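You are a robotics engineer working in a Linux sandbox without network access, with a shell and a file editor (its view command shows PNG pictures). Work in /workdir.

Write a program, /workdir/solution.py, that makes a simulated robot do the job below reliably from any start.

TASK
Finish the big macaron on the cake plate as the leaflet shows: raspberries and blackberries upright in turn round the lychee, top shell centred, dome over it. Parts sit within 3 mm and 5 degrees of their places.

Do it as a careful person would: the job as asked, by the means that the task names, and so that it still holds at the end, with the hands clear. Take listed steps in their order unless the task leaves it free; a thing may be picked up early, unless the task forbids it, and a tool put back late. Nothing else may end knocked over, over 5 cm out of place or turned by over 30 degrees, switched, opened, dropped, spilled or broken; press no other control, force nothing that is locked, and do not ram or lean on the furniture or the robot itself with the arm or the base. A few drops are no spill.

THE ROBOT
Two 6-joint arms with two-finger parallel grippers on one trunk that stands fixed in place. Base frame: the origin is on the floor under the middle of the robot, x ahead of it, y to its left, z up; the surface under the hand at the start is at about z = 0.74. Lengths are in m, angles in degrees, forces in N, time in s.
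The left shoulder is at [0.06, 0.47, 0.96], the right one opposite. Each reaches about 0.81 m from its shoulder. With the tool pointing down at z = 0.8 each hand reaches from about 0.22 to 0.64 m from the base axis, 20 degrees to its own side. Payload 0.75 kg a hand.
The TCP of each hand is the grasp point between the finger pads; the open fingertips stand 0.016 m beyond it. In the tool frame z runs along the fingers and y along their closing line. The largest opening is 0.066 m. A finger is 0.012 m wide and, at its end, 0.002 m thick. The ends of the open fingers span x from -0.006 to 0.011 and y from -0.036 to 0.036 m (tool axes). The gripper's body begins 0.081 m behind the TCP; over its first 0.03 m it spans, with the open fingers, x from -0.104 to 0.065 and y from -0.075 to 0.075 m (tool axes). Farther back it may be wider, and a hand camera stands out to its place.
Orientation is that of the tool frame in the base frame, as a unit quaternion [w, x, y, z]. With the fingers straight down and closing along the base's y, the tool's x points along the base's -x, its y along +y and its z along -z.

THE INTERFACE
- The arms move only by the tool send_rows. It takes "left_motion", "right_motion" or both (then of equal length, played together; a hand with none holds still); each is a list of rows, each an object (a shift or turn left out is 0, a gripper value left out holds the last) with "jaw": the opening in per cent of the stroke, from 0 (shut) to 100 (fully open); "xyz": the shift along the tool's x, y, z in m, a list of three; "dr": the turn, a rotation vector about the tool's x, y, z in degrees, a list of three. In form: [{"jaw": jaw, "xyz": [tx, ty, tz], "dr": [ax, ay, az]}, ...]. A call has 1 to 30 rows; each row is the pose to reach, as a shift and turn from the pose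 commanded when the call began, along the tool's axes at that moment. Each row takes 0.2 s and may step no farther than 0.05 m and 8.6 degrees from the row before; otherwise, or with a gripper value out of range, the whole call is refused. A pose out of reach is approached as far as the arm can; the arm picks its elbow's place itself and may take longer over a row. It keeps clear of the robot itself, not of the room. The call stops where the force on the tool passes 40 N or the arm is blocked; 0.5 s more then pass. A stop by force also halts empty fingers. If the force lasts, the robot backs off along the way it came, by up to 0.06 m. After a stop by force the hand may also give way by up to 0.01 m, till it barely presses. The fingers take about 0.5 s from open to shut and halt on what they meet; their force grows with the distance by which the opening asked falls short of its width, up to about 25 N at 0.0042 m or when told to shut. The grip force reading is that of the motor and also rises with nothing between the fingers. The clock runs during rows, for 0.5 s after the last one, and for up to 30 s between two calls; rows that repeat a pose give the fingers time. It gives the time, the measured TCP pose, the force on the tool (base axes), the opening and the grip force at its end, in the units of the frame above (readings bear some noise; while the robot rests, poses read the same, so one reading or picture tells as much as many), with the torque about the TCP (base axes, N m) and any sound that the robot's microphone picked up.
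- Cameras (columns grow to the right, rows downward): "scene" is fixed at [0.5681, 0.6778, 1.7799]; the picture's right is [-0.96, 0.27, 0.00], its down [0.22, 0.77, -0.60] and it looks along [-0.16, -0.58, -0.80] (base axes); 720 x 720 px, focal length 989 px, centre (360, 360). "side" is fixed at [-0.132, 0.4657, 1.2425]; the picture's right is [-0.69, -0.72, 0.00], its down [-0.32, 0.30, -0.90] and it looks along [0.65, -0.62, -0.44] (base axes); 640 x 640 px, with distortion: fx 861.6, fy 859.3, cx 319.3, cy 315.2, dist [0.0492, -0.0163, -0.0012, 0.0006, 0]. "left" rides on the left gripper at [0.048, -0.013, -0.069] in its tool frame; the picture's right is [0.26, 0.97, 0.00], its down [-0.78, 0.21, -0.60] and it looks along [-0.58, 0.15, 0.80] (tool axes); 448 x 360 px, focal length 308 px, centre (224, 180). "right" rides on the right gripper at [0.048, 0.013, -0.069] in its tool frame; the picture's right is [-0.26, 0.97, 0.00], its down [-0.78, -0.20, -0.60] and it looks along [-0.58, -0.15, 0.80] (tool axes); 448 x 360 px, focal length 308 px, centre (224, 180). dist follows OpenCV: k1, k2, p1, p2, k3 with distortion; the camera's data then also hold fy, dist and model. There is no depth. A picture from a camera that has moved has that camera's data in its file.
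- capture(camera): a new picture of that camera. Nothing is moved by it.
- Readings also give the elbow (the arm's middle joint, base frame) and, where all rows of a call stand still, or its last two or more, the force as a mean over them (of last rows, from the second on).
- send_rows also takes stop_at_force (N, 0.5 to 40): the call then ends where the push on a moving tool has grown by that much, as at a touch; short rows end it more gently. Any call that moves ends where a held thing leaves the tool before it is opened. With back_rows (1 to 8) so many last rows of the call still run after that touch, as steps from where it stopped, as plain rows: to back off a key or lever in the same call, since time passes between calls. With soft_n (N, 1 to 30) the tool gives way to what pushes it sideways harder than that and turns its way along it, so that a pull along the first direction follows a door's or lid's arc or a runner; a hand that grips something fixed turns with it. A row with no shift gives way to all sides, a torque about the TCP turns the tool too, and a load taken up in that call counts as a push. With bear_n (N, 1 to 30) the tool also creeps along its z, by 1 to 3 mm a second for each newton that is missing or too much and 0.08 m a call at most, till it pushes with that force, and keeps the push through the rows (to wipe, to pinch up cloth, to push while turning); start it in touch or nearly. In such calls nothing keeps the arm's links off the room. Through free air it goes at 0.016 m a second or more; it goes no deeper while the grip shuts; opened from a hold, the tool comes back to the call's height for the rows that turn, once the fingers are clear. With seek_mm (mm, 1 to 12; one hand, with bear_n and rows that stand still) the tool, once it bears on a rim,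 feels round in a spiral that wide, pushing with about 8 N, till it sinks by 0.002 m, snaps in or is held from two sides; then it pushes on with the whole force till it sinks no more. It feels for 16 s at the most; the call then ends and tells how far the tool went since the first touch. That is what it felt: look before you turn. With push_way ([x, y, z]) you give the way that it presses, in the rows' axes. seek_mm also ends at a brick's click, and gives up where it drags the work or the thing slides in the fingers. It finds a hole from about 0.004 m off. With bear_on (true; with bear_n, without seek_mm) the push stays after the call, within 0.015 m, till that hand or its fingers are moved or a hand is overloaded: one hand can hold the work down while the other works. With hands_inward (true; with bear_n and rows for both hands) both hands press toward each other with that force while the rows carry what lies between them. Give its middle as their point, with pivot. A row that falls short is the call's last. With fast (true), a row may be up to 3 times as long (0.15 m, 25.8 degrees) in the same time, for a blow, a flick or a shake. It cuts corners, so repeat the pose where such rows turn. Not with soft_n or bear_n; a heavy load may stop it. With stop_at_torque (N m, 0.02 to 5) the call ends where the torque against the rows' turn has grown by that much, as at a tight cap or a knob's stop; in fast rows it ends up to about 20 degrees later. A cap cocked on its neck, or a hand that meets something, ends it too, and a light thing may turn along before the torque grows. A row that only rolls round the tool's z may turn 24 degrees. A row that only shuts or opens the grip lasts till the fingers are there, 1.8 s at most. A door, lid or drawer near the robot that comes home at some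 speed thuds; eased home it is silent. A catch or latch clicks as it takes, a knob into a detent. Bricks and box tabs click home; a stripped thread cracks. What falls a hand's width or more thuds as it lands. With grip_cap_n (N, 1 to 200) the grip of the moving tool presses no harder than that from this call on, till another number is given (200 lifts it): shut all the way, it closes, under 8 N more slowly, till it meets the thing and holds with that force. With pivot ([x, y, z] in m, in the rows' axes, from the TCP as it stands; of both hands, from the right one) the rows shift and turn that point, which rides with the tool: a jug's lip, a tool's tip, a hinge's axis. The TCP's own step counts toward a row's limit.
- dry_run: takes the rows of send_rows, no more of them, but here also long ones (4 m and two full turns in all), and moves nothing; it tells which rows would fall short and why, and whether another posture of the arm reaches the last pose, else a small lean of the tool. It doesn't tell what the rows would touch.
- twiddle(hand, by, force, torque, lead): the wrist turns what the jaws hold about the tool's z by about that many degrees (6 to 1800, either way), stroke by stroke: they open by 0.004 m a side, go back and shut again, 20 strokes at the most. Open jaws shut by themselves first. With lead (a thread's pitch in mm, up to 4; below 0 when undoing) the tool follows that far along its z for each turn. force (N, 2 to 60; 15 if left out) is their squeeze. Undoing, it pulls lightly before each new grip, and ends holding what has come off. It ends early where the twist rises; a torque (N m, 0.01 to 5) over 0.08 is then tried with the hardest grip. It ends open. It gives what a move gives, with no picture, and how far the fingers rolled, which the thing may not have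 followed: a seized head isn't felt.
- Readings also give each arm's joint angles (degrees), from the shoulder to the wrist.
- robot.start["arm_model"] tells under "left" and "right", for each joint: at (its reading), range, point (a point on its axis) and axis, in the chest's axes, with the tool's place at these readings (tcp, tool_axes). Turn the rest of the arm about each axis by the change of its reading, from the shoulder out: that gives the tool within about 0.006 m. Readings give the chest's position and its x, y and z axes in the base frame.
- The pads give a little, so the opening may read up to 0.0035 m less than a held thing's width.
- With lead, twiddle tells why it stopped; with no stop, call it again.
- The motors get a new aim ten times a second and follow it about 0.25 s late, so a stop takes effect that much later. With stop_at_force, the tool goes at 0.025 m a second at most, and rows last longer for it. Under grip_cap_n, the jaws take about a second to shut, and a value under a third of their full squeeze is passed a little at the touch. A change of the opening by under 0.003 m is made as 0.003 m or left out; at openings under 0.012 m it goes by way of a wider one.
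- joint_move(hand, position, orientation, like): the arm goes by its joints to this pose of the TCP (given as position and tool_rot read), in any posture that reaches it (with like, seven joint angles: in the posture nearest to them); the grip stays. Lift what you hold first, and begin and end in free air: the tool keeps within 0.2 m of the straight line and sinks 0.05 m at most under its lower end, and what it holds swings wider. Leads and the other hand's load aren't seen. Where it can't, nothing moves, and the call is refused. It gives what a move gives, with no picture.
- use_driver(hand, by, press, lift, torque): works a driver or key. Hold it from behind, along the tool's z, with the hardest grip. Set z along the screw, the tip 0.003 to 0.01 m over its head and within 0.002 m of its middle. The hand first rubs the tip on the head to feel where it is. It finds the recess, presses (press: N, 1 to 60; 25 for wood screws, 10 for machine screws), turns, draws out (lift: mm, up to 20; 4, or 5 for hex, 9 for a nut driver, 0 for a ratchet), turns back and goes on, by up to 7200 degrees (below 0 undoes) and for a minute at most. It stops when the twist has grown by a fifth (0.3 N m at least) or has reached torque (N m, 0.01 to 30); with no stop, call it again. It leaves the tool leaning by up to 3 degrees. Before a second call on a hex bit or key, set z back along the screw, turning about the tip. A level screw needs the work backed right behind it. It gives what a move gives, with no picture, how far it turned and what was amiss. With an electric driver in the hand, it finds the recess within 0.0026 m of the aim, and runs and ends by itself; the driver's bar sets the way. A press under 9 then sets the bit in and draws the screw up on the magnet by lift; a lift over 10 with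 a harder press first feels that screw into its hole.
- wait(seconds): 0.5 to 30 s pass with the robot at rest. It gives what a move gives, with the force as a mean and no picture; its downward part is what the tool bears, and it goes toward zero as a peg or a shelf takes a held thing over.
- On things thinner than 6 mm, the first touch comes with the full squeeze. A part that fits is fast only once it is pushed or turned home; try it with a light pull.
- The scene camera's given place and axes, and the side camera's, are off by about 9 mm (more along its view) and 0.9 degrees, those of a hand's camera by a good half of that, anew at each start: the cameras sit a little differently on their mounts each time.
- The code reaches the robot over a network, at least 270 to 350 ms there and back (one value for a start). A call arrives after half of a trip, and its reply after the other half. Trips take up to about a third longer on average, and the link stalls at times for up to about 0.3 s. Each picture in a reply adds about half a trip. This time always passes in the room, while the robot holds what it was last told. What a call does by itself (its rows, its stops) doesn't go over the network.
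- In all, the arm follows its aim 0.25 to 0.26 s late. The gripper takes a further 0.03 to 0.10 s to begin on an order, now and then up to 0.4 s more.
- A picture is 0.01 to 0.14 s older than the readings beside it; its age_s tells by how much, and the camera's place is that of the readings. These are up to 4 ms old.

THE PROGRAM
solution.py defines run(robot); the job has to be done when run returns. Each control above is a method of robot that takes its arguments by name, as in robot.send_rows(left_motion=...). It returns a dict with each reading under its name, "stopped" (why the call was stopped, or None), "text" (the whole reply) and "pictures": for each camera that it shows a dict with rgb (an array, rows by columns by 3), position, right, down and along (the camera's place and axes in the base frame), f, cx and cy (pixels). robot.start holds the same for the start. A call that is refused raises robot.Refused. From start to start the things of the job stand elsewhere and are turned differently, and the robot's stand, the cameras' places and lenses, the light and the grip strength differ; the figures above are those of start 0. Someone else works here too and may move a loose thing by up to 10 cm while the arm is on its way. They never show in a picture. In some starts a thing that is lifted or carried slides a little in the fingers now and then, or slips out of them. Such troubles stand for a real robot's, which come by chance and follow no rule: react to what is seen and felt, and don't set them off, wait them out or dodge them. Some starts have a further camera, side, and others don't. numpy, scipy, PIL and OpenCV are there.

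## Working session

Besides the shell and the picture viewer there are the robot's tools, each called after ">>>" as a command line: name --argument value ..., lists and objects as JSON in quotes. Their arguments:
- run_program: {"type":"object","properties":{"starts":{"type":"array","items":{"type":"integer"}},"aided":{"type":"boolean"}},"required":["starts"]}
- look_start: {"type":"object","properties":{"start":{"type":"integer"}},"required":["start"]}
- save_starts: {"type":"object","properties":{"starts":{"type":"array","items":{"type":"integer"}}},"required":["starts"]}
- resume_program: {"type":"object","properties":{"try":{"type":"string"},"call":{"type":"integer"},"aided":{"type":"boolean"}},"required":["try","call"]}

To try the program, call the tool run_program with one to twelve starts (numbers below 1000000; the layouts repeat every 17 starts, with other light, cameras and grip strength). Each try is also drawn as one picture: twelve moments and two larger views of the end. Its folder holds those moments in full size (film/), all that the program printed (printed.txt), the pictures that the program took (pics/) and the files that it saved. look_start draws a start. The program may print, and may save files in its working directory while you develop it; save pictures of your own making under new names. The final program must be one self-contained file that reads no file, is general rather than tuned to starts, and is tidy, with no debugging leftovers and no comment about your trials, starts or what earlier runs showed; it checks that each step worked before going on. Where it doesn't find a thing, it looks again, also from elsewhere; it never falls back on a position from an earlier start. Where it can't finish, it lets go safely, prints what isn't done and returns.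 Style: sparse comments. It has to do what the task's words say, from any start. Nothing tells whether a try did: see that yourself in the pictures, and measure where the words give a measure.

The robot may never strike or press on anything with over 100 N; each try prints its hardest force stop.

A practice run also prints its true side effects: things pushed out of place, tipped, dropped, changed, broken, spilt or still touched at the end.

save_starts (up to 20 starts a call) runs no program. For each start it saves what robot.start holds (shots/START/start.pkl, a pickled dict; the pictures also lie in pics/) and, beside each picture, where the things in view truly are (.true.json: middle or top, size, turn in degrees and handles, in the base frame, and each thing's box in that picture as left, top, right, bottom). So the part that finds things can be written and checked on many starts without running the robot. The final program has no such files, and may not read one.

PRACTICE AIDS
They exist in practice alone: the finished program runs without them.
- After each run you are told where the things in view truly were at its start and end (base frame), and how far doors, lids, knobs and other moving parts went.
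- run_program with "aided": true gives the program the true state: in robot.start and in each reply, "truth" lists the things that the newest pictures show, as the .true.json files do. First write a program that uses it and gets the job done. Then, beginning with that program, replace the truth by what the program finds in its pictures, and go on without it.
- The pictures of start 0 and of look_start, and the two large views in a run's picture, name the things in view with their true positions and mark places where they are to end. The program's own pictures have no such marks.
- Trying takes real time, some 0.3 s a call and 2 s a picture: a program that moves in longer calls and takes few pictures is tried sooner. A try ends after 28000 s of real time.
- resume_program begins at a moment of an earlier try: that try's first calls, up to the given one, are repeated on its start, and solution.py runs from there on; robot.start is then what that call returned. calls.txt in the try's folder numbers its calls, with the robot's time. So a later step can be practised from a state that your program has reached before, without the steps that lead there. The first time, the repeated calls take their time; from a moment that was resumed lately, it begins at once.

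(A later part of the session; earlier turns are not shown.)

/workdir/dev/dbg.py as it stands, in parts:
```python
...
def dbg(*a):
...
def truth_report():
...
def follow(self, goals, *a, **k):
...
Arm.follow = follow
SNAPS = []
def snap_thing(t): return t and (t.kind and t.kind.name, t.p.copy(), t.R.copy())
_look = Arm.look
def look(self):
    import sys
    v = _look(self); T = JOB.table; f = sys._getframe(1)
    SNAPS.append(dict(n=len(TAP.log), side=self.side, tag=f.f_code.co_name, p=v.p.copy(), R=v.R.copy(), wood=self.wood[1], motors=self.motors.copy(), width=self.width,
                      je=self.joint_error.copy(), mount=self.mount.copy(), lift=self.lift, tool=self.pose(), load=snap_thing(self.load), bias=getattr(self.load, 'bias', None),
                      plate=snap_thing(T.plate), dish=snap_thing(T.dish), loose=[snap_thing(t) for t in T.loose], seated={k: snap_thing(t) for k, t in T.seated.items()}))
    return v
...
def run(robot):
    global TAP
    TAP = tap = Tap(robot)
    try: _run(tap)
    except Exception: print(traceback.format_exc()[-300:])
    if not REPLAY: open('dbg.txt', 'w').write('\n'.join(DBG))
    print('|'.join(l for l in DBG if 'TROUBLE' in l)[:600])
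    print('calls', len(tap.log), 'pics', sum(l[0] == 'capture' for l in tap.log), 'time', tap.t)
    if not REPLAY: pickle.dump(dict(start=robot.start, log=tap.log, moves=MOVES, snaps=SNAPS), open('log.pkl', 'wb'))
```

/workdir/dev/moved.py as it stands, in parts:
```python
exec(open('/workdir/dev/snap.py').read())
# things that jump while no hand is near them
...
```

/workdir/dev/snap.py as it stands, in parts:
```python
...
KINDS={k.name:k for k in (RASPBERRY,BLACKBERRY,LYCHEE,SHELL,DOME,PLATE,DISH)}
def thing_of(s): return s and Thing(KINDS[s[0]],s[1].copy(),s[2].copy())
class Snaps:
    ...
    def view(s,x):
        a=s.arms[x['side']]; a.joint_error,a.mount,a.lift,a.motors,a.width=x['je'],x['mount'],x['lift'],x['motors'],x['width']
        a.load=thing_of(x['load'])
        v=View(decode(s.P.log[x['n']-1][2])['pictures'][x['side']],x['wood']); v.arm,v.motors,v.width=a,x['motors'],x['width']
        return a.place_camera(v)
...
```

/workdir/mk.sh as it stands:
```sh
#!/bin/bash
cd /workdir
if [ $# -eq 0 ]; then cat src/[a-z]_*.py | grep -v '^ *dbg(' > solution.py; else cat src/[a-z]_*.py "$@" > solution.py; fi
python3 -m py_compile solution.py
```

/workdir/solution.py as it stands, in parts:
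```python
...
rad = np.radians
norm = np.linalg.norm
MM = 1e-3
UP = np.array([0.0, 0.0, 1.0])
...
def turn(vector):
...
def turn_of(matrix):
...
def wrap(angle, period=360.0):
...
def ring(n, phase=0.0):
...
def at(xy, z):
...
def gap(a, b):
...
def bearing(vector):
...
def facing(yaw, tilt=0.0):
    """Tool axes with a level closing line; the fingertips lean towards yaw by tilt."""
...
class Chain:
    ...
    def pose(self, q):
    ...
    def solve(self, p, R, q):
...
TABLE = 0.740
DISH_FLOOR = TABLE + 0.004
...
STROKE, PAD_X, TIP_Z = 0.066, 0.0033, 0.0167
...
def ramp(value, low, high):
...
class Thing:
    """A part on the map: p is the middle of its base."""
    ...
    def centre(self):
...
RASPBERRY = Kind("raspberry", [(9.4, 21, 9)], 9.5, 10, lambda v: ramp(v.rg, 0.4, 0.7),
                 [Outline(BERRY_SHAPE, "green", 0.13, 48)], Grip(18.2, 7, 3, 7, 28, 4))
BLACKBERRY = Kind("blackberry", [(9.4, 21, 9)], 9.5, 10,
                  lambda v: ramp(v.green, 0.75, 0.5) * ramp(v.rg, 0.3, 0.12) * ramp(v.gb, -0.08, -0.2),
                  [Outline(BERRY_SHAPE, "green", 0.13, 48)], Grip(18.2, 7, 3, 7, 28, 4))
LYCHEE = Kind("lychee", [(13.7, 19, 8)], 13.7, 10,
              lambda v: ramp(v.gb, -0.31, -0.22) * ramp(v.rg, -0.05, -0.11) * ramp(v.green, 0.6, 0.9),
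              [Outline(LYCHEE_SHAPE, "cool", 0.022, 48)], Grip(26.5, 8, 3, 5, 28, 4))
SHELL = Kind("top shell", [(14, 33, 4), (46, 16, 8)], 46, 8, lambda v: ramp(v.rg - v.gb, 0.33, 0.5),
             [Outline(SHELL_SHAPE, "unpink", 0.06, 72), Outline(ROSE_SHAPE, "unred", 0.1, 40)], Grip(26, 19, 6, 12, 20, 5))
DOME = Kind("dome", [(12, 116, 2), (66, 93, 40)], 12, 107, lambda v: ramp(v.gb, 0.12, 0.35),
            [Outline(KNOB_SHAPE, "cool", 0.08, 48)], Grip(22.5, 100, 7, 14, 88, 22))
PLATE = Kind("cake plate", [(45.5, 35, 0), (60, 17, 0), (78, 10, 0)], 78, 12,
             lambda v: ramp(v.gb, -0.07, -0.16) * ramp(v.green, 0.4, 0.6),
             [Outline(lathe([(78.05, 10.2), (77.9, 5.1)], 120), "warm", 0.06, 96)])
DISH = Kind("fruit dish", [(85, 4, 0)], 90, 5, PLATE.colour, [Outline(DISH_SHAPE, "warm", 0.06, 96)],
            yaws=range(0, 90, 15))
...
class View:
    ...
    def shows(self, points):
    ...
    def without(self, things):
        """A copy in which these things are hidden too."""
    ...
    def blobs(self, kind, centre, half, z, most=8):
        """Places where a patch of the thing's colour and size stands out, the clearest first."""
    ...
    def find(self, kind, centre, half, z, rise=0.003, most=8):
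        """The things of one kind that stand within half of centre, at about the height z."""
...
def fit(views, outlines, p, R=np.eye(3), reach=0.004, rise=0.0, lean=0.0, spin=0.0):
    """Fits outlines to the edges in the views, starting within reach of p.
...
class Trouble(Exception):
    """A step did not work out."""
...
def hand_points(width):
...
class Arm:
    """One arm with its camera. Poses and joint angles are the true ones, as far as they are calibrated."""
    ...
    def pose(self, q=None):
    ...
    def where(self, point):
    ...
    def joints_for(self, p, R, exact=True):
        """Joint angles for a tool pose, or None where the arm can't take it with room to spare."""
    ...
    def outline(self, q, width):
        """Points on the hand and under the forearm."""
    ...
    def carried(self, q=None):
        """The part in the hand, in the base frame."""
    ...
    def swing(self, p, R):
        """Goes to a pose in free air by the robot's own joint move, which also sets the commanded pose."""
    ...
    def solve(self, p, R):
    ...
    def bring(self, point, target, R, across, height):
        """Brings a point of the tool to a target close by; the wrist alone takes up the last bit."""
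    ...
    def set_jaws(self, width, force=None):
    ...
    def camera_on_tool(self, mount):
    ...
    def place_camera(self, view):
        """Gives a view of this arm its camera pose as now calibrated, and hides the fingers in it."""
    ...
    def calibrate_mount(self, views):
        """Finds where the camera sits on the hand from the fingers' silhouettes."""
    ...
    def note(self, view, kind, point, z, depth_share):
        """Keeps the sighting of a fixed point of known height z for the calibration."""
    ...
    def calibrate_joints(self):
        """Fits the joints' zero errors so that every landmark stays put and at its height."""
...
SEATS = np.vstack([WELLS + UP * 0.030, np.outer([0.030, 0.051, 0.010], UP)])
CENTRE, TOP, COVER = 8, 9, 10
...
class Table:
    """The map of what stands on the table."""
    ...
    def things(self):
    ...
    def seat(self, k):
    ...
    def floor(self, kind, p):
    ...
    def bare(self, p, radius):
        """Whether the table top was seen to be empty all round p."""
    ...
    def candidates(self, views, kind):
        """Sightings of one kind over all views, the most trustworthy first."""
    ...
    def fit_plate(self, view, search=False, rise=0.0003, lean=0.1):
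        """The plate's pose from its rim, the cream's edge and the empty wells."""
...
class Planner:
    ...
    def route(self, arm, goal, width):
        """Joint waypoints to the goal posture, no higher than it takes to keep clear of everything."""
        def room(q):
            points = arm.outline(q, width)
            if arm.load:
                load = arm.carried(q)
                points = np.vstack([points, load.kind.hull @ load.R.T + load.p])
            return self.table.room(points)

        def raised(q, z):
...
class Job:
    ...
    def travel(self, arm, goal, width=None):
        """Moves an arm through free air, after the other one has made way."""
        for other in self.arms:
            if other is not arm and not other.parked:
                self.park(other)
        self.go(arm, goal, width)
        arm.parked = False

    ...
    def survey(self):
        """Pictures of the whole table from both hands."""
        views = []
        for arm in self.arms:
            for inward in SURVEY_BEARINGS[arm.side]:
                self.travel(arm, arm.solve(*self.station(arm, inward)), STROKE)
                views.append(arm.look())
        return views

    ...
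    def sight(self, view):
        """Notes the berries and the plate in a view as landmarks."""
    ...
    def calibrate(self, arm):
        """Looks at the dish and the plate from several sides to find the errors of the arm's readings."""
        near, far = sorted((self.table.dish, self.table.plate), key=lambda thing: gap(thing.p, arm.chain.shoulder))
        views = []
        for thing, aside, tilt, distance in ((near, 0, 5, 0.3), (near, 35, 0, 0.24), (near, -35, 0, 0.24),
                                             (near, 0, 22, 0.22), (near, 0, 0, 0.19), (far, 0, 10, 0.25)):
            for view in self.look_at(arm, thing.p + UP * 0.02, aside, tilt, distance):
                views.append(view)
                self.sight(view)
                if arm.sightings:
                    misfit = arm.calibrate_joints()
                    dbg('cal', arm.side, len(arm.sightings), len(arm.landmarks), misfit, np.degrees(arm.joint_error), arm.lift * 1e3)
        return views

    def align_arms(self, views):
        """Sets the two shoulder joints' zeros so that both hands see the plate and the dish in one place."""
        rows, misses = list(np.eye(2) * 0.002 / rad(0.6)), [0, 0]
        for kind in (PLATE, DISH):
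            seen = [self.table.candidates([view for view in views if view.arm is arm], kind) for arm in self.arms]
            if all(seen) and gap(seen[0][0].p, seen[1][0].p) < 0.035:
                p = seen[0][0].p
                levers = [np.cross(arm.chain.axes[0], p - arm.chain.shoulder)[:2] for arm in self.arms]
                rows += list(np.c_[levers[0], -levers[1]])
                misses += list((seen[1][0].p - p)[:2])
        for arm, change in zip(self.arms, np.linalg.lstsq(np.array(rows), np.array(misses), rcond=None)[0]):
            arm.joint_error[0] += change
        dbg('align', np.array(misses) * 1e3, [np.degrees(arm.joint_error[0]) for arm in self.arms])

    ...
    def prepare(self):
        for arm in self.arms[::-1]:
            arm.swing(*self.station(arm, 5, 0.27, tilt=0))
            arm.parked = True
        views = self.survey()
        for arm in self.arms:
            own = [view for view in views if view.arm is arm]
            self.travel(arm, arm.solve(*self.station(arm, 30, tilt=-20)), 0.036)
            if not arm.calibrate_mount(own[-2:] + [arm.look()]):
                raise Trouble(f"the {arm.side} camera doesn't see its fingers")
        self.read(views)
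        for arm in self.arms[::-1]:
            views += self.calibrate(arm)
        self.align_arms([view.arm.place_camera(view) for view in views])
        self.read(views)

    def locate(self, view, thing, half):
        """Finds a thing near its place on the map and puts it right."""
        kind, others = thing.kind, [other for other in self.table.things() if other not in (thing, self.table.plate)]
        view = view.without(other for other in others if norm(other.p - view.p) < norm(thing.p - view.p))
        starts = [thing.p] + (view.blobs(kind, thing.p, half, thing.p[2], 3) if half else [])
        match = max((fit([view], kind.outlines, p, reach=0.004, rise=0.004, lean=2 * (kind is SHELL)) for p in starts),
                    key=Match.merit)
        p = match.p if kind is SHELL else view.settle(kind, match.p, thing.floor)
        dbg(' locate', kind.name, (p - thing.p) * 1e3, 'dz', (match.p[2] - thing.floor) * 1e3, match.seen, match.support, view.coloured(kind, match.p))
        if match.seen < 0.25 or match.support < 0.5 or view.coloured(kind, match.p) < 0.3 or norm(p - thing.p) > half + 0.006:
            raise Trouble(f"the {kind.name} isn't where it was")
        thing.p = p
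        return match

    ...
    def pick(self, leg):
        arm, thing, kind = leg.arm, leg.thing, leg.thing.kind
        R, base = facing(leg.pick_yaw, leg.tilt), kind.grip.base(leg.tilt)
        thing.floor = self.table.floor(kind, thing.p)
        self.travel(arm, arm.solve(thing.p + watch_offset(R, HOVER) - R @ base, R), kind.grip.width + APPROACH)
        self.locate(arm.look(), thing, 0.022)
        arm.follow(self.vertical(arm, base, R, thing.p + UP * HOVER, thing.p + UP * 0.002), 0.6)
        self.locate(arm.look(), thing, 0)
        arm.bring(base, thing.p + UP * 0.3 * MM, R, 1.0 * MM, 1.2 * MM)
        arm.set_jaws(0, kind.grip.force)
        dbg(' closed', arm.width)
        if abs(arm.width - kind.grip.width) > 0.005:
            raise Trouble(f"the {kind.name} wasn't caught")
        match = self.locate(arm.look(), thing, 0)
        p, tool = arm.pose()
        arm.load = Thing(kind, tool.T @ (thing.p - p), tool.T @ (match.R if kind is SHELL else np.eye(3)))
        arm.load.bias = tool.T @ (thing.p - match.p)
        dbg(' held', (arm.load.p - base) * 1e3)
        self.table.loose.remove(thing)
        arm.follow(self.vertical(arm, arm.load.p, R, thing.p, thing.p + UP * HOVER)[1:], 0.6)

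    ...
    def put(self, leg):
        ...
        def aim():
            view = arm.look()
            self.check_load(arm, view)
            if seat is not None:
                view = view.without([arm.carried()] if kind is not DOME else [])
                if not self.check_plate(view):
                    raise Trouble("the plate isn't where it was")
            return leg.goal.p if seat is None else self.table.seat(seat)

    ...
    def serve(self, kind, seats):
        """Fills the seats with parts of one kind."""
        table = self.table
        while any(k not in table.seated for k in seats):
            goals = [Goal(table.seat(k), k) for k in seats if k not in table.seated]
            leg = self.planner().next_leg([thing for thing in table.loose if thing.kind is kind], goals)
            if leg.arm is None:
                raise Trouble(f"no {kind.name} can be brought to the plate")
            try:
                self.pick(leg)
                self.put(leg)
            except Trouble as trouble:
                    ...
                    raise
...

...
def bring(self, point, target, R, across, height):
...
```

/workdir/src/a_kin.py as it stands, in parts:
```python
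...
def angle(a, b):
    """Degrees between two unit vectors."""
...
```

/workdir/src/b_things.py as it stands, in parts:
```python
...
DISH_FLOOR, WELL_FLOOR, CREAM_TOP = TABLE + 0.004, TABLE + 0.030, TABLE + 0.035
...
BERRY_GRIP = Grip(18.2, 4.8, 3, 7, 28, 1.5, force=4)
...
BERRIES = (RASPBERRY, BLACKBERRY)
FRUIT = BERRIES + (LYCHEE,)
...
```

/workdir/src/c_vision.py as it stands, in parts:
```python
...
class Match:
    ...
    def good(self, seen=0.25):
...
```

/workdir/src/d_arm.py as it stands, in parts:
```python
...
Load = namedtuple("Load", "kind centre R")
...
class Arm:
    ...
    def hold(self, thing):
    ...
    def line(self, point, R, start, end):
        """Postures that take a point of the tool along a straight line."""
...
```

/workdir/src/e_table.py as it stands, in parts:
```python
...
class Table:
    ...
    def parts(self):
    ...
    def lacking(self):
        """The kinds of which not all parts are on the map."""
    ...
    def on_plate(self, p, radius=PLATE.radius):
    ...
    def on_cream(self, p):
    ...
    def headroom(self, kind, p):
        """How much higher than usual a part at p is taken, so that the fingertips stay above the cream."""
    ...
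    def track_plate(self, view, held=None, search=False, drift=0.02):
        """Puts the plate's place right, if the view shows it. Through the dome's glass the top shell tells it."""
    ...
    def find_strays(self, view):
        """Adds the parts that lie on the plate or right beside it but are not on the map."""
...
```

```bash
cd /workdir && cat > src/f_plan.py <<'EOF'
HOVER = 0.028
# How much wider than a part the jaws may stand to take it, and what that costs.
APPROACHES = ((0.018, 0), (0.012, 1.5), (0.007, 4))
TILTS = (0, 6, 12, 17, 22, 26, 30, 34, 38, 42, 46, 50)
RIGHTING_TILTS = sorted(range(-46, 57, 6), key=abs)
LEANING, LYING = 10, 40

# A place to put a part: a seat on the plate, or a resting place on the way.
Goal = namedtuple("Goal", "p seat cost", defaults=(None, 0.0))
# How the tool stands over a part, and how much wider than the part the jaws are.
Stance = namedtuple("Stance", "cost yaw tilt spare", defaults=(0, 0, 0))
# One pick and one put by one arm.
Leg = namedtuple("Leg", "cost arm thing pick goal put", defaults=(None,) * 5)


def watch_offset(R, hover):
    """From where a part is looked at: above it and drawn back along the fingers."""
    return UP * hover - at(R[:, 2], 0) * min(hover, HOVER) * 1.2


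def cheapest(options):
    return min(options, key=lambda option: option.cost)


class Planner:
    """Chooses arm, tilt and yaw for moving a part, given the map as it is now."""

    def __init__(self, table, arms):
        self.table, self.arms, self.known = table, arms, {}

    def stance_at(self, arm, thing, p, yaw, tilt, picking):
        """What it costs to take or leave the thing at p with the tool standing so."""
        grip, R = thing.kind.grip, facing(yaw, tilt)
        hover = HOVER if picking else grip.hover
        tool = p + UP * self.table.headroom(thing.kind, p) - R @ grip.base(tilt)
        postures = []
        for offset in (UP * 0, UP * hover / 2, UP * hover, watch_offset(R, hover)):
            postures.append(arm.joints_for(tool + offset, R, exact=False))
            if postures[-1] is None:
                return Stance(np.inf)
        there, target = copy.copy(self.table), Thing(thing.kind, p)
        there.loose = [other for other in there.loose if other is not thing] + [target]
        wrist, elbow = min(q[4] for q in postures), postures[0][2]
        cost = 2 * ramp(wrist, rad(35), rad(10)) ** 2 + (1.5 if picking else 3) * ramp(elbow, rad(65), rad(25)) ** 2
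        for spare, extra in APPROACHES if picking else ((grip.release, 0),):
            room = min(there.room(arm.outline(q, grip.width + spare), target) for q in postures)
            if room >= 0:
                return Stance(cost + extra + 2 * ramp(room, 0.004, 0) ** 2, yaw, tilt, spare)
        return Stance(np.inf)

    def stance(self, arm, thing, p, tilt, picking, axis=UP):
        """The cheapest stance at this tilt; the jaws close across the part's axis."""
        key = (arm.side, id(thing), tuple(p), tilt, picking, tuple(axis))
        if key not in self.known:
            yaws = bearing(p - arm.chain.shoulder) + np.arange(-150, 151, 6)
            skews = np.abs([facing(yaw)[:, 1] @ axis for yaw in yaws])
            costs = ((yaws - yaws.mean()) / 70) ** 2 * (1 + abs(tilt) / 20) + (skews / 0.12) ** 2
            best = Stance(np.inf)
            for cost, yaw in sorted(zip(costs[skews < 0.4], yaws[skews < 0.4])):
                if cost >= best.cost:
                    break
                option = self.stance_at(arm, thing, p, yaw, tilt, picking)
                best = cheapest([best, option._replace(cost=option.cost + cost)])
            self.known[key] = best
        return self.known[key]

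    def leg(self, thing, source, goals, limit=np.inf):
        """The cheapest way to take the thing, standing or leaning like source, and set it upright at a goal."""
        leaning = source.lean() > LEANING
        axis, best = source.R[:, 2] if leaning else UP, Leg(limit)
        goals = [goal for goal in goals if all(other is thing or gap(other.p, goal.p) > other.kind.radius
                                               + thing.kind.radius for other in self.table.loose)]
        for tilt, arm in itertools.product(RIGHTING_TILTS if leaning else TILTS, self.arms):
            if (tilt / 17) ** 2 >= best.cost:
                break
            pick = self.stance(arm, thing, source.p, tilt, True, axis)
            for put_tilt, goal in itertools.product(RIGHTING_TILTS if leaning else [tilt], goals):
                left = angle(facing(0, put_tilt) @ facing(pick.yaw, tilt).T @ axis, UP)
                cost = pick.cost + (max(abs(tilt), abs(put_tilt)) / 17) ** 2 + (left / 6) ** 2 + goal.cost
                if cost < best.cost and left < (27 if goal.seat is None else 12):
                    put = self.stance(arm, thing, goal.p, put_tilt, False)
                    best = cheapest([best, Leg(cost + put.cost, arm, thing, pick, goal, put)])
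        return best if best.arm else Leg(np.inf)

    def resting_places(self, thing):
        """Free places where a part can wait, the nearest first: in the dish if it fits, else on the table."""
        table, kind, goals = self.table, thing.kind, []
        if kind in FRUIT and table.dish:
            spots = itertools.product(np.linspace(-0.054, 0.054, 5), repeat=2)
            goals += [Goal(at(table.dish.p + table.dish.R @ [x, y, 0], DISH_FLOOR), cost=2.5) for x, y in spots]
        spots = [np.array([x, y, TABLE]) for x in np.arange(0.26, 0.6, 0.04) for y in np.arange(-0.38, 0.15, 0.04)]
        goals += [Goal(spot, cost=8.0) for spot in spots if table.bare(spot, kind.radius + 0.025)]
        others = [other for other in table.things() if other is not thing]
        return sorted((goal for goal in goals if gap(goal.p, thing.p) > 0.04
                       and all(gap(goal.p, other.p) > other.kind.radius + kind.radius + 0.016 for other in others)),
                      key=lambda goal: gap(goal.p, thing.p))

    def next_leg(self, things, goals):
        """The first leg of the cheapest way to get one of the things to one of the goals."""
        for thing in things:
            if thing.lean() > LYING:
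                return self.righting_leg(thing)
        best = Leg(np.inf)
        for thing in things:
            best = cheapest([best, self.leg(thing, thing, goals, best.cost)])
        total = best.cost
        for thing in things:
            def stretch(place):
                return sum(max(0.55, min(max(gap(arm.chain.shoulder, p) for p in (place.p, end)) for arm in self.arms))
                           for end in (thing.p, goals[0].p))

            places = sorted(self.resting_places(thing), key=stretch) if total > 2.5 else []
            for cost in sorted({place.cost for place in places}):
                for place in [place for place in places if place.cost == cost][:3]:
                    first = self.leg(thing, thing, [place], total)
                    second = self.leg(thing, Thing(thing.kind, place.p), goals, total - first.cost) if first.arm else first
                    if first.cost + second.cost < total:
                        best, total = first, first.cost + second.cost
        return best

    def righting_leg(self, berry):
        """Stands a lying berry up, or else lays it down where and as one of the hands can do that."""
        places = sorted(self.resting_places(berry),
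                        key=lambda place: min(abs(gap(place.p, arm.chain.shoulder) - 0.47) for arm in self.arms))
        places = [place for cost in {place.cost for place in places} for place in [p for p in places if p.cost == cost][:6]]
        best = self.leg(berry, berry, ([] if self.table.on_plate(berry.p) else [Goal(berry.p)]) + places)
        for place, arm, way in itertools.product(places if best.arm is None else [], self.arms, (0, 180)):
            head = bearing(place.p - arm.chain.shoulder) + way
            laid = Thing(berry.kind, place.p, turn(UP * rad(head)) @ turn([0, rad(115), 0]))
            second = self.leg(berry, laid, [Goal(place.p)], best.cost)
            for carrier, tilt in itertools.product(self.arms if second.arm else [], TILTS):
                pick = self.stance(carrier, berry, berry.p, tilt, True, berry.R[:, 2])
                put = self.stance_at(carrier, berry, place.p, pick.yaw + head - bearing(berry.R[:, 2]), tilt, False)
                cost = pick.cost + put.cost + (tilt / 17) ** 2 + second.cost
                best = cheapest([best, Leg(cost, carrier, berry, pick, place, put)])
        return best

    def way_back(self, leg):
        """A leg that sets the part in the hand down again: where it was taken, or else beside the plate."""
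        for place in self.resting_places(leg.thing) if self.table.on_plate(leg.thing.p) else []:
            put = self.stance(leg.arm, leg.thing, place.p, leg.put.tilt, False)
            if put.cost < 8:
                return leg._replace(goal=place, put=put)
        return leg._replace(goal=Goal(leg.thing.p), put=leg.pick)

    def clearance(self, arm, q, width):
        """The room that the hand and its load have in a posture."""
        points = arm.outline(q, width)
        if arm.load:
            load = arm.carried(q)
            points = np.vstack([points, load.kind.hull @ load.R.T + load.base()])
        return self.table.room(points)

    def route(self, arm, goal, width):
        """Joint waypoints to the goal posture, no higher than it takes to keep clear of everything."""
        ends = [(arm.pose(q)[0], self.clearance(arm, q, width)) for q in (arm.q, goal)]
        best = (-0.004, None)
        for rise in (0, 0.015, 0.03, 0.05, 0.07, 0.1, 0.13, 0.17, 0.22):
            z = min(p[2] for p, _ in ends) + rise
            path, slack = [arm.q, arm.raised(arm.q, z), arm.raised(goal, z), goal], np.inf
            for a, b in zip(path, path[1:]):
                for q in np.linspace(a, b, int(np.abs(b - a).max() / rad(2)) + 2):
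                    wanted = min(0.012, *(near + 0.15 * norm(arm.pose(q)[0] - p) for p, near in ends))
                    slack = min(slack, self.clearance(arm, q, width) - wanted)
            if slack > best[0]:
                best = (slack, [b for a, b in zip(path, path[1:]) if np.abs(b - a).max() > 1e-6])
            if slack > -0.001:
                break
        if best[1] is None:
            raise Trouble(f"no clear way for the {arm.side} arm")
        return best[1]

    def viewpoint(self, target, options):
        """The first of the options (arm, aside, tilt, distance) that aims a camera at the target from free air."""
        for arm, aside, tilt, distance in options:
            offset, axes = arm.camera_on_tool(arm.mount)
            R = facing(bearing(target - arm.chain.shoulder) + aside, tilt)
            q = arm.joints_for(target - R @ (offset + axes[:, 2] * distance), R)
            if q is not None and self.clearance(arm, q, STROKE) > 0.025:
                return arm, q
        return None, None

    def lookout(self, leg, view):
        """A posture near the goal from which much of the plate shows past the wide part in the hand."""
        arm, kind, best = leg.arm, leg.thing.kind, (-np.inf, None)
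        for tilt, back, aside, rise in itertools.product({leg.put.tilt, 0}, (0, 0.04, 0.08), (0, -0.05, 0.05), (0, 0.03)):
            R, shift = facing(leg.put.yaw, tilt), turn(UP * rad(leg.put.yaw)) @ [-back, aside, rise]
            q = arm.joints_for(leg.goal.p + UP * (kind.middle + kind.grip.hover) + shift - R @ arm.load.centre, R)
            if q is not None and self.clearance(arm, q, arm.width) > 0.012:
                trial = copy.copy(view)
                trial.motors = q - arm.joint_error
                trial = arm.place_camera(trial).without([arm.carried(q)] + self.table.parts())
                merit = trial.shows(self.table.plate.points()).mean() - 1.5 * norm(shift) - abs(tilt - leg.put.tilt) / 300
                best = max(best, (merit, q), key=lambda option: option[0])
        return best[1]


EOF
cat > src/g_job.py <<'EOF'
SURVEY_BEARINGS = {"left": (28, 45, 62), "right": (62, 45, 26, 5)}
# The sweeps of a search: shift of the bearings, reach, height and tilt of the hands.
SWEEPS = ((0, 0.3, 1.0, -3), (8, 0.3, 0.98, -24), (-6, 0.36, 0.97, 6))
# How far from its seat (mm) and from upright (degrees) a part may be seen before it is placed again.
PLAY = {RASPBERRY: (3.2, 7), BLACKBERRY: (3.2, 7), LYCHEE: (2.1, 5), SHELL: (2.0, 3.5), DOME: (2.2, 5)}
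MOST_MOVES, MOST_TROUBLES = 50, 10


class Job:
    """Builds the macaron part by part, and maps the table afresh whenever a step goes wrong."""

    def __init__(self, robot):
        self.arms = [Arm(robot, side) for side in ("left", "right")]
        self.table = Table()
        self.courses, self.leg = [], None
        self.placings = [0] * len(SEATS)

    def planner(self):
        return Planner(self.table, self.arms)

    def nearest(self, p):
        return sorted(self.arms, key=lambda arm: gap(arm.chain.shoulder, p))

    def station(self, arm, inward, reach=0.3, z=1.0, tilt=-3):
        yaw = -inward * arm.mirror[1]
        return arm.solve(at(arm.chain.shoulder + turn(UP * rad(yaw))[:, 0] * reach, z), facing(yaw, tilt))

    def go(self, arm, goal, width=None):
        path = self.planner().route(arm, goal, max(arm.width, width or 0))
        if path:
            arm.follow(path, width=width)

    def park(self, arm):
        if not arm.parked:
            self.go(arm, self.station(arm, 5, 0.27, tilt=0))
            arm.parked = True

    def travel(self, arm, goal, width=None):
        """Moves an arm through free air, after the other one has made way."""
        for other in self.arms:
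            if other is not arm:
                self.park(other)
        arm.parked = False
        self.go(arm, goal, width)

    def sweep(self, shift, reach, z, tilt):
        """Pictures of the whole table from both hands."""
        views = []
        for arm in self.arms:
            for inward in SURVEY_BEARINGS[arm.side]:
                self.travel(arm, self.station(arm, inward + shift, reach, z, tilt), STROKE)
                views.append(arm.look())
        return views

    def look_from(self, target, options):
        arm, q = self.planner().viewpoint(target, options)
        if arm is None:
            return []
        self.travel(arm, q, STROKE)
        return [arm.look()]

    def look_at(self, arm, thing, aside=0, tilt=0, distance=0.22):
        """A picture of a thing, as nearly from that side as the arm's reach allows."""
        return self.look_from(thing.p + UP * 0.02, [
            (arm, aside * share, tilt + more, distance + farther)
            for farther, more, share in itertools.product((0, 0.04, 0.08, 0.14), (0, 8, 16, 24), (1, 0.5))])

    def look_down(self, aside):
        """A picture of the plate, as nearly from straight above as a hand can get."""
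        plate, riders = self.table.plate, self.table.riders()
        covered = any(part.kind is DOME for part in riders)
        target, distance = plate.p + UP * (0.06 if covered else 0.035), 0.24 if covered else 0.17
        turns = (0, 50, -50) if covered else (0, 50, -50, 100, -100, 140, -140)
        return self.look_from(target, [
            (arm, aside + more, tilt, distance + farther) for tilt, farther, more, arm
            in itertools.product((-22, -13, 0, 12, 24), (0, 0.04), turns, self.nearest(plate.p))])

    def read(self, views):
        self.table.read([view.arm.place_camera(view) for view in views])
        dbg('map', [(t.kind.name[:4], (t.p * 1e3).round().astype(int).tolist()) for t in self.table.things() + [self.table.dish] if t])

    def note_landmarks(self, view):
        for kind in BERRIES:
            for match in view.find(kind, self.table.dish.p, 0.13, DISH_FLOOR, rise=0.01):
                if match.merit() > 0.6 and match.seen > 0.9:
                    view.arm.note(view, kind, match.p + UP * kind.middle, DISH_FLOOR + kind.middle, 0.025)
        for rough in view.find(PLATE, self.table.plate.p, 0.12, TABLE, rise=0.01, most=2)[:1]:
            scratch = Table()
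            scratch.plate = Thing(PLATE, rough.p, rough.R)
            match = scratch.fit_plate(view, search=True, rise=0.003, lean=3)
            dbg('  plate', match.p, match.seen, match.support, np.degrees(turn_of(match.R)))
            if match.seen > 0.7 and match.support > 0.7:
                for point in ring(8) * 0.06 + UP * 0.025:
                    view.arm.note(view, PLATE, match.p + match.R @ point, TABLE + 0.025, 0.015)

    def calibrate(self, arm):
        """Looks at the dish and the plate from several sides to find the errors of the arm's readings."""
        near, far = sorted((self.table.dish, self.table.plate), key=lambda thing: gap(thing.p, arm.chain.shoulder))
        views = []
        for thing, aside, tilt, distance in ((near, 0, 5, 0.3), (near, 35, 0, 0.24), (near, -35, 0, 0.24),
                                             (near, 0, 22, 0.22), (near, 0, 0, 0.19), (far, 0, 10, 0.25)):
            for view in self.look_at(arm, thing, aside, tilt, distance):
                views.append(view)
                self.note_landmarks(view)
                if arm.sightings:
                    arm.calibrate_joints()
                    dbg('cal', arm.side, len(arm.sightings), len(arm.landmarks), np.degrees(arm.joint_error), arm.lift * 1e3)
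        if len({sighting[1] for sighting in arm.sightings}) < 3:
            raise Trouble(f"the {arm.side} camera saw too little to be calibrated")
        return views

    def align_arms(self, views):
        """Sets the two shoulder joints' zeros so that both hands see the plate and the dish in one place."""
        views = [view.arm.place_camera(view) for view in views]
        rows, misses = list(np.eye(2) * 0.002 / rad(0.6)), [0, 0]
        for kind in (PLATE, DISH):
            seen = [self.table.candidates([view for view in views if view.arm is arm], kind) for arm in self.arms]
            if all(seen) and gap(seen[0][0].p, seen[1][0].p) < 0.028:
                p = seen[0][0].p
                levers = [np.cross(arm.chain.axes[0], p - arm.chain.shoulder)[:2] for arm in self.arms]
                rows += list(np.c_[levers[0], -levers[1]])
                misses += list((seen[1][0].p - p)[:2])
        for arm, change in zip(self.arms, np.linalg.lstsq(np.array(rows), np.array(misses), rcond=None)[0]):
            arm.joint_error[0] += change
        dbg('align', np.array(misses) * 1e3, [np.degrees(arm.joint_error[0]) for arm in self.arms])

    def prepare(self):
        """Finds the things, calibrates both arms on them and lays down the order of the work."""
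        table = self.table
        for arm in self.arms[::-1]:
            arm.swing(self.station(arm, 5, 0.27, tilt=0))
            arm.parked = True
        views = self.sweep(*SWEEPS[0])
        for arm in self.arms:
            own = [view for view in views if view.arm is arm]
            for inward in (30, 45, 15):
                self.travel(arm, self.station(arm, inward, tilt=-20), 0.036)
                if arm.calibrate_mount(own[-2:] + [arm.look()]):
                    break
            else:
                raise Trouble(f"the {arm.side} camera doesn't see its fingers")
        self.read(views)
        for sweep in SWEEPS[1:]:
            if not (table.plate and table.dish):
                views += self.sweep(*sweep)
                self.read(views)
        if not (table.plate and table.dish):
            raise Trouble("the cake plate or the fruit dish can't be found")
        for arm in self.arms[::-1]:
            views += self.calibrate(arm)
        self.align_arms(views)
        self.read(views)
        self.review()
        outward = bearing(table.plate.p - self.nearest(table.plate.p)[0].chain.shoulder)
        first = int(abs(wrap(bearing(table.plate.R[:, 0]) - outward, 90)) > 22.5)
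        self.courses = [(RASPBERRY, range(first, 8, 2)), (BLACKBERRY, range(1 - first, 8, 2)),
                        (LYCHEE, [CENTRE]), (SHELL, [TOP]), (DOME, [COVER])]

    def review(self):
        """Maps the table afresh, and looks again from elsewhere while a part is missing."""
        table, views = self.table, []
        for sweep, aside in zip(SWEEPS, (0, 35, -35)):
            views += self.sweep(*sweep)
            self.read(views)
            if any(part.kind in FRUIT for part in table.loose) or table.lacking():
                views += self.look_at(self.nearest(table.dish.p)[0], table.dish, aside, -8)
                self.read(views)
            if self.inspect() and not table.lacking():
                return
        raise Trouble("not found: " + (", ".join(kind.name for kind in table.lacking()) or PLATE.name))

    def sits(self, view, k):
        """Whether the view shows the part of seat k upright and in its place."""
        part = self.table.seated[k]
        seen = self.table.sight(view, part, 0.008, 180)
        if seen is None:
            return False
        part.p, part.R = seen.p, seen.R
        offset, lean = PLAY[part.kind]
        offset = max(offset, min(3.0, offset + 0.3 * (self.placings[k] - 1)))
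        dbg('  sits', k, part.kind.name, gap(part.p, self.table.seat(k)) * 1e3, part.lean())
        return gap(part.p, self.table.seat(k)) < offset * MM and part.lean() < lean

    def inspect(self):
        """Checks the plate from above; parts that don't sit right count as loose again. False if it isn't seen."""
        table = self.table
        widest = max([LYCHEE.radius] + [part.kind.radius for part in table.riders()])
        doubtful = [k for k, part in table.seated.items() if widest in (LYCHEE.radius, part.kind.radius)]
        views = []
        for aside in (0, 30, -30):
            for view in self.look_down(aside):
                if table.track_plate(view, search=True):
                    views.append(view)
                    doubtful = [k for k in doubtful if not self.sits(view, k)]
            if views and not doubtful:
                break
        if not views:
            return False
        for k in doubtful:
            table.loose.append(table.seated.pop(k))
            dbg('TROUBLE unseated', k)
        for part in [part for part in table.loose if table.on_plate(part.p)]:
            part.p = at(part.p, table.floor(part.kind, part.p))
            seen = next(filter(None, (table.sight(view, part, 0.008, 180) for view in views[::-1])), None)
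            if seen:
                part.p, part.R = seen.p, seen.R
            else:
                table.loose.remove(part)
        for view in views[::-1]:
            table.find_strays(view)
        dbg('TRUTH', truth_report())
        return True

    def locate(self, view, thing, half=0.0, most=20):
        """Puts a part's place on the map right from a close view; False if it isn't seen there."""
        if self.table.on_plate(thing.p):
            self.table.track_plate(view, drift=0.003)
        seen = self.table.sight(view, thing, half, most)
        if seen:
            thing.p, thing.R = seen.p, seen.R
        return seen is not None

    def grasp(self, leg, R, base):
        """Closes the jaws on the part; the view of it in the fingers if it is held well, else they open again."""
        arm, thing, grip = leg.arm, leg.thing, leg.thing.kind.grip
        if not self.locate(arm.look(), thing):
            raise Trouble(f"the {thing.kind.name} isn't between the fingers")
        rise = self.table.headroom(thing.kind, thing.p)
        arm.bring(base, thing.p + UP * (rise + 0.3 * MM if rise else -0.3 * MM), R, 1.0 * MM, 1.2 * MM)
        arm.set_jaws(0, grip.force)
        view = arm.look()
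        if not self.locate(view, thing):
            across = arm.pose()[1][:, 1]
            thing.p = thing.p + across * (across @ (arm.where(base) - thing.p))
        miss = arm.where(base) - thing.p - UP * rise
        dbg(' closed', arm.width, miss * 1e3, thing.lean())
        if abs(arm.width - grip.width) < 0.005 and norm(miss) < 0.2 * grip.width:
            return view
        arm.set_jaws(grip.width + leg.pick.spare)
        return None

    def pick(self, leg):
        """Takes the part and lifts it; None if it turns out to lean otherwise than was planned for."""
        arm, thing, kind, table = leg.arm, leg.thing, leg.thing.kind, self.table
        R, base = facing(leg.pick.yaw, leg.pick.tilt), kind.grip.base(leg.pick.tilt)
        axis = thing.R[:, 2] if thing.lean() > LEANING else UP
        self.travel(arm, arm.solve(thing.p + watch_offset(R, HOVER) - R @ base, R), kind.grip.width + leg.pick.spare)
        if not self.locate(arm.look(), thing, 0.015, 180):
            raise Trouble(f"the {kind.name} isn't where it was")
        if angle(thing.R[:, 2], axis) > LEANING + 2:
            return None
        low = thing.p + UP * (table.headroom(kind, thing.p) + 0.002)
        arm.follow(arm.line(base, R, thing.p + UP * HOVER, low), 0.6)
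        view = self.grasp(leg, R, base) or self.grasp(leg, R, base)
        if view is None:
            raise Trouble(f"the {kind.name} wasn't caught")
        arm.hold(thing)
        table.loose.remove(thing)
        rise = kind.grip.hover if kind is DOME and table.on_plate(thing.p) else HOVER
        arm.follow(arm.line(arm.load.centre, R, thing.centre(), thing.centre() + UP * rise)[1:], 0.6)
        return view

    def check_load(self, arm, view):
        """Makes sure of the part in the fingers, which may have slid down in them."""
        held = arm.carried()
        kind = held.kind
        if arm.width < kind.grip.width - 0.006:
            raise Trouble(f"the {kind.name} has slipped out")
        sideways, lean = (0.002, 2) if kind is SHELL else (0.0002, 0)
        match = max((view.fit(kind.outlines, held.base() - UP * slide, held.R, 0.002, 0.003, lean, drift=sideways)
                     for slide in (0, 0.003, 0.006)), key=lambda match: match.merit() - 15 * norm(match.p - held.base()))
        dbg(' in hand', (match.p - held.base()) * 1e3, match.seen, match.support, arm.width)
        if match.good(0.3) and (kind is SHELL or match.p[2] < held.base()[2] - MM):
            arm.hold(match.thing(kind))

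    def aim(self, leg, first):
        """Looks at the load and at its goal, and tells where that is."""
        arm, goal = leg.arm, leg.goal
        view = arm.look()
        self.check_load(arm, view)
        if goal.seat is not None:
            if not self.table.track_plate(view, arm.carried(), drift=0.02 if first else 0.002) and first:
                raise Trouble("the plate isn't where it was")
            return self.table.seat(goal.seat)
        view = view.without([arm.carried()])
        if first and any(view.blobs(kind, goal.p, 0.022, goal.p[2]) for kind in BERRIES if leg.thing.kind in FRUIT):
            raise Trouble("the resting place is taken")
        return goal.p

    def put(self, leg, view=None):
        """Sets the part in the hand down at its goal, and draws the hand back to where it sees it."""
        arm, goal, kind, table = leg.arm, leg.goal, leg.thing.kind, self.table
        R, grip = facing(leg.put.yaw, leg.put.tilt), kind.grip
        if kind not in FRUIT:
            R = turn(np.cross(R @ arm.load.R[:, 2], UP)) @ R

        def foot():
            return arm.load.centre - R.T @ UP * kind.middle

        q = self.planner().lookout(leg, view) if goal.seat == TOP else None
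        self.travel(arm, arm.solve(goal.p + watch_offset(R, grip.hover) - R @ foot(), R) if q is None else q)
        target = self.aim(leg, True)
        way = arm.line(foot(), R, target + UP * grip.hover, target + UP * 0.009)
        arm.follow((way[:1] if q is None else self.planner().route(arm, way[0], arm.width)) + way[1:], 0.6)
        target = self.aim(leg, False)
        held = Thing(kind, target, R @ arm.load.R)
        tips = (hand_points(arm.width) - foot()) @ R[2]
        drop = max(grip.drop + max(0, target[2] - held.points()[:, 2].min()),
                   (CREAM_TOP + 0.0022 if table.on_cream(target) else target[2] + 0.003) - target[2] - tips.min())
        arm.bring(foot(), target + UP * drop, R, 0.7 * MM, 1.3 * MM)
        point = foot()
        thing = Thing(kind, at(arm.where(point), target[2]), held.R if kind in BERRIES else np.eye(3))
        dbg(' down', (arm.where(point) - target) * 1e3, drop * 1e3, RELEASE(arm, point, target))
        arm.set_jaws(arm.width + grip.release)
        arm.load = None
        if goal.seat is None:
            table.loose.append(thing)
        else:
            table.seated[goal.seat] = thing
            self.placings[goal.seat] += 1
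        arm.follow(arm.line(point, R, target + UP * drop, target + UP * HOVER)[1:]
                   + [arm.solve(target + watch_offset(R, HOVER) - R @ point, R)], 0.6)
        return thing

    def choose(self, kind, seats):
        """The next leg towards filling the seats; what lies in the way on the plate is set aside first."""
        table, planner = self.table, self.planner()
        leg = planner.next_leg([part for part in table.loose if part.kind is kind], [Goal(table.seat(k), k) for k in seats])
        for part in sorted(table.loose, key=lambda part: -part.kind.height):
            if leg.arm is None and table.on_plate(part.p):
                leg = (planner.righting_leg(part) if part.lean() > LYING
                       else planner.leg(part, part, planner.resting_places(part)[:20]))
        if leg.arm is None:
            raise Trouble(f"no {kind.name} can be brought to the plate")
        dbg('plan', leg.cost, leg.arm.side, leg.thing.kind.name, leg.thing.p, round(leg.thing.lean()), 'pick', np.round(leg.pick, 3), 'put', np.round(leg.put, 3), 'seat', leg.goal.seat, leg.goal.p)
        return leg

    def serve(self, kind, seats):
        """Moves one part towards the free seats and checks how it has come to rest."""
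        table = self.table
        self.leg = leg = self.choose(kind, [k for k in seats if k not in table.seated])
        view = self.pick(leg)
        if view is None:
            return
        part = self.put(leg, view)
        if leg.goal.seat is None:
            if not self.locate(leg.arm.look(), part, 0.015, 180):
                raise Trouble(f"the {part.kind.name} isn't where it was put")
            return
        if any(k not in table.seated for k in seats):
            view = leg.arm.look()
            if table.track_plate(view) and self.sits(view, leg.goal.seat):
                return
        if not self.inspect() or table.lacking():
            raise Trouble(f"the {kind.name} isn't to be seen on the plate")

    def withdraw(self):
        """Lifts the hands clear after a failed step, and sets down what they still hold."""
        for arm in self.arms:
            if arm.parked:
                continue
            if arm.load is None and arm.width < BERRY_GRIP.width + 0.003:
                arm.set_jaws(BERRY_GRIP.width + BERRY_GRIP.release)
            z = arm.pose()[0][2]
            top = 0.96 if arm.load and arm.load.kind is DOME else 0.87
            arm.follow([arm.raised(arm.q, height) for height in np.arange(z, max(top, z + 0.02), 0.03) + 0.03], 0.6)
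            arm.swing(arm.q)
            if arm.load and arm.width < arm.load.kind.grip.width - 0.006:
                arm.load = None
            if arm.load:
                self.put(self.planner().way_back(self.leg))

    def let_go(self, arm):
        """The last resort: lowers the part in the hand onto whatever is under it."""
        R = arm.pose()[1]
        while self.planner().clearance(arm, arm.q, arm.width) > 0.002:
            room = self.planner().clearance(arm, arm.q, arm.width)
            arm.follow([arm.solve(arm.pose()[0] - UP * min(0.03, room + MM), R)], 0.5)
        arm.set_jaws(arm.width + arm.load.kind.grip.release)
        arm.load = None
        arm.follow([arm.raised(arm.q, arm.pose()[0][2] + 0.04)], 0.6)

    def undone(self):
        return [(kind, seats) for kind, seats in self.courses if any(k not in self.table.seated for k in seats)]

    def work(self):
        troubles, upset = [], False
        for _ in range(MOST_MOVES):
            try:
                if upset:
                    self.withdraw()
                if not self.courses:
                    self.prepare()
                elif upset:
                    self.review()
                upset = False
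                if not self.undone():
                    break
                self.serve(*self.undone()[0])
            except Trouble as trouble:
                dbg('TROUBLE', trouble)
                troubles.append(str(trouble))
                upset = True
                if len(troubles) >= MOST_TROUBLES or troubles[-3:] == [str(trouble)] * 3:
                    break
        self.finish(troubles[-1] if upset else None)

    def finish(self, trouble):
        """Leaves the hands empty and clear, and tells what isn't done."""
        steps = [self.withdraw] if trouble else []
        steps += [functools.partial(self.let_go, arm) for arm in self.arms]
        for step in steps + [functools.partial(self.park, arm) for arm in self.arms]:
            try:
                step()
            except Trouble as more:
                print(f"While clearing the hands: {more}.")
        left = [kind.name for kind, _ in self.undone()] if self.courses else ["everything"]
        if left or trouble:
            print(f"Not done: {', '.join(left) or 'the last check'}" + (f" ({trouble})." if trouble else "."))
        else:
            print("The macaron is finished and under its dome.")


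def run(robot):
    Job(robot).work()
EOF
python3 - <<'EOF'
s=open('/workdir/src/g_job.py').read()
s=s.replace('''        R = arm.pose()[1]
        while self.planner().clearance(arm, arm.q, arm.width) > 0.002:
            room = self.planner().clearance(arm, arm.q, arm.width)
            arm.follow([arm.solve(arm.pose()[0] - UP * min(0.03, room + MM), R)], 0.5)
''','''        if arm.load is None:
            return
        for _ in range(20):
            (p, R), room = arm.pose(), self.planner().clearance(arm, arm.q, arm.width)
            if room < MM:
                break
            arm.follow([arm.solve(p - UP * min(0.03, room + MM), R)], 0.5)
''')
open('/workdir/src/g_job.py','w').write(s)
s=open('/workdir/dev/dbg.py').read()
s=s.replace("def snap_thing(t): return t and (t.kind and t.kind.name, t.p.copy(), t.R.copy())","def snap_thing(t): return t and (t.kind and t.kind.name, (t.centre if isinstance(t, Load) else t.p).copy(), t.R.copy())")
s=s.replace(" bias=getattr(self.load, 'bias', None),","")
s=s.replace("SNAPS = []\n","""SNAPS = []; RELS = []
def RELEASE(arm, point, target):
    if TAP.truth: arm.look()
    RELS.append(dict(n=len(TAP.log), kind=arm.load.kind.name, est=arm.where(point), target=target.copy(), tool=arm.pose(), side=arm.side, plate=snap_thing(JOB.table.plate), seat=JOB.leg.goal.seat, motors=arm.motors))
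    return ''
""")
s=s.replace("snaps=SNAPS)","snaps=SNAPS, rels=RELS)")
s=s.replace("traceback.format_exc()[-300:]","traceback.format_exc()[-700:]")
open('/workdir/dev/dbg.py','w').write(s)
s=open('/workdir/dev/snap.py').read()
s=s.replace("a.load=thing_of(x['load'])","l=x['load']; a.load=l and Load(KINDS[l[0]],l[1],l[2])")
open('/workdir/dev/snap.py','w').write(s)
EOF
./mk.sh dev/dbg.py && python3 -m pyflakes solution.py; wc -l solution.py
```

```text
1762 solution.py
python3.13: No module named pyflakes
```

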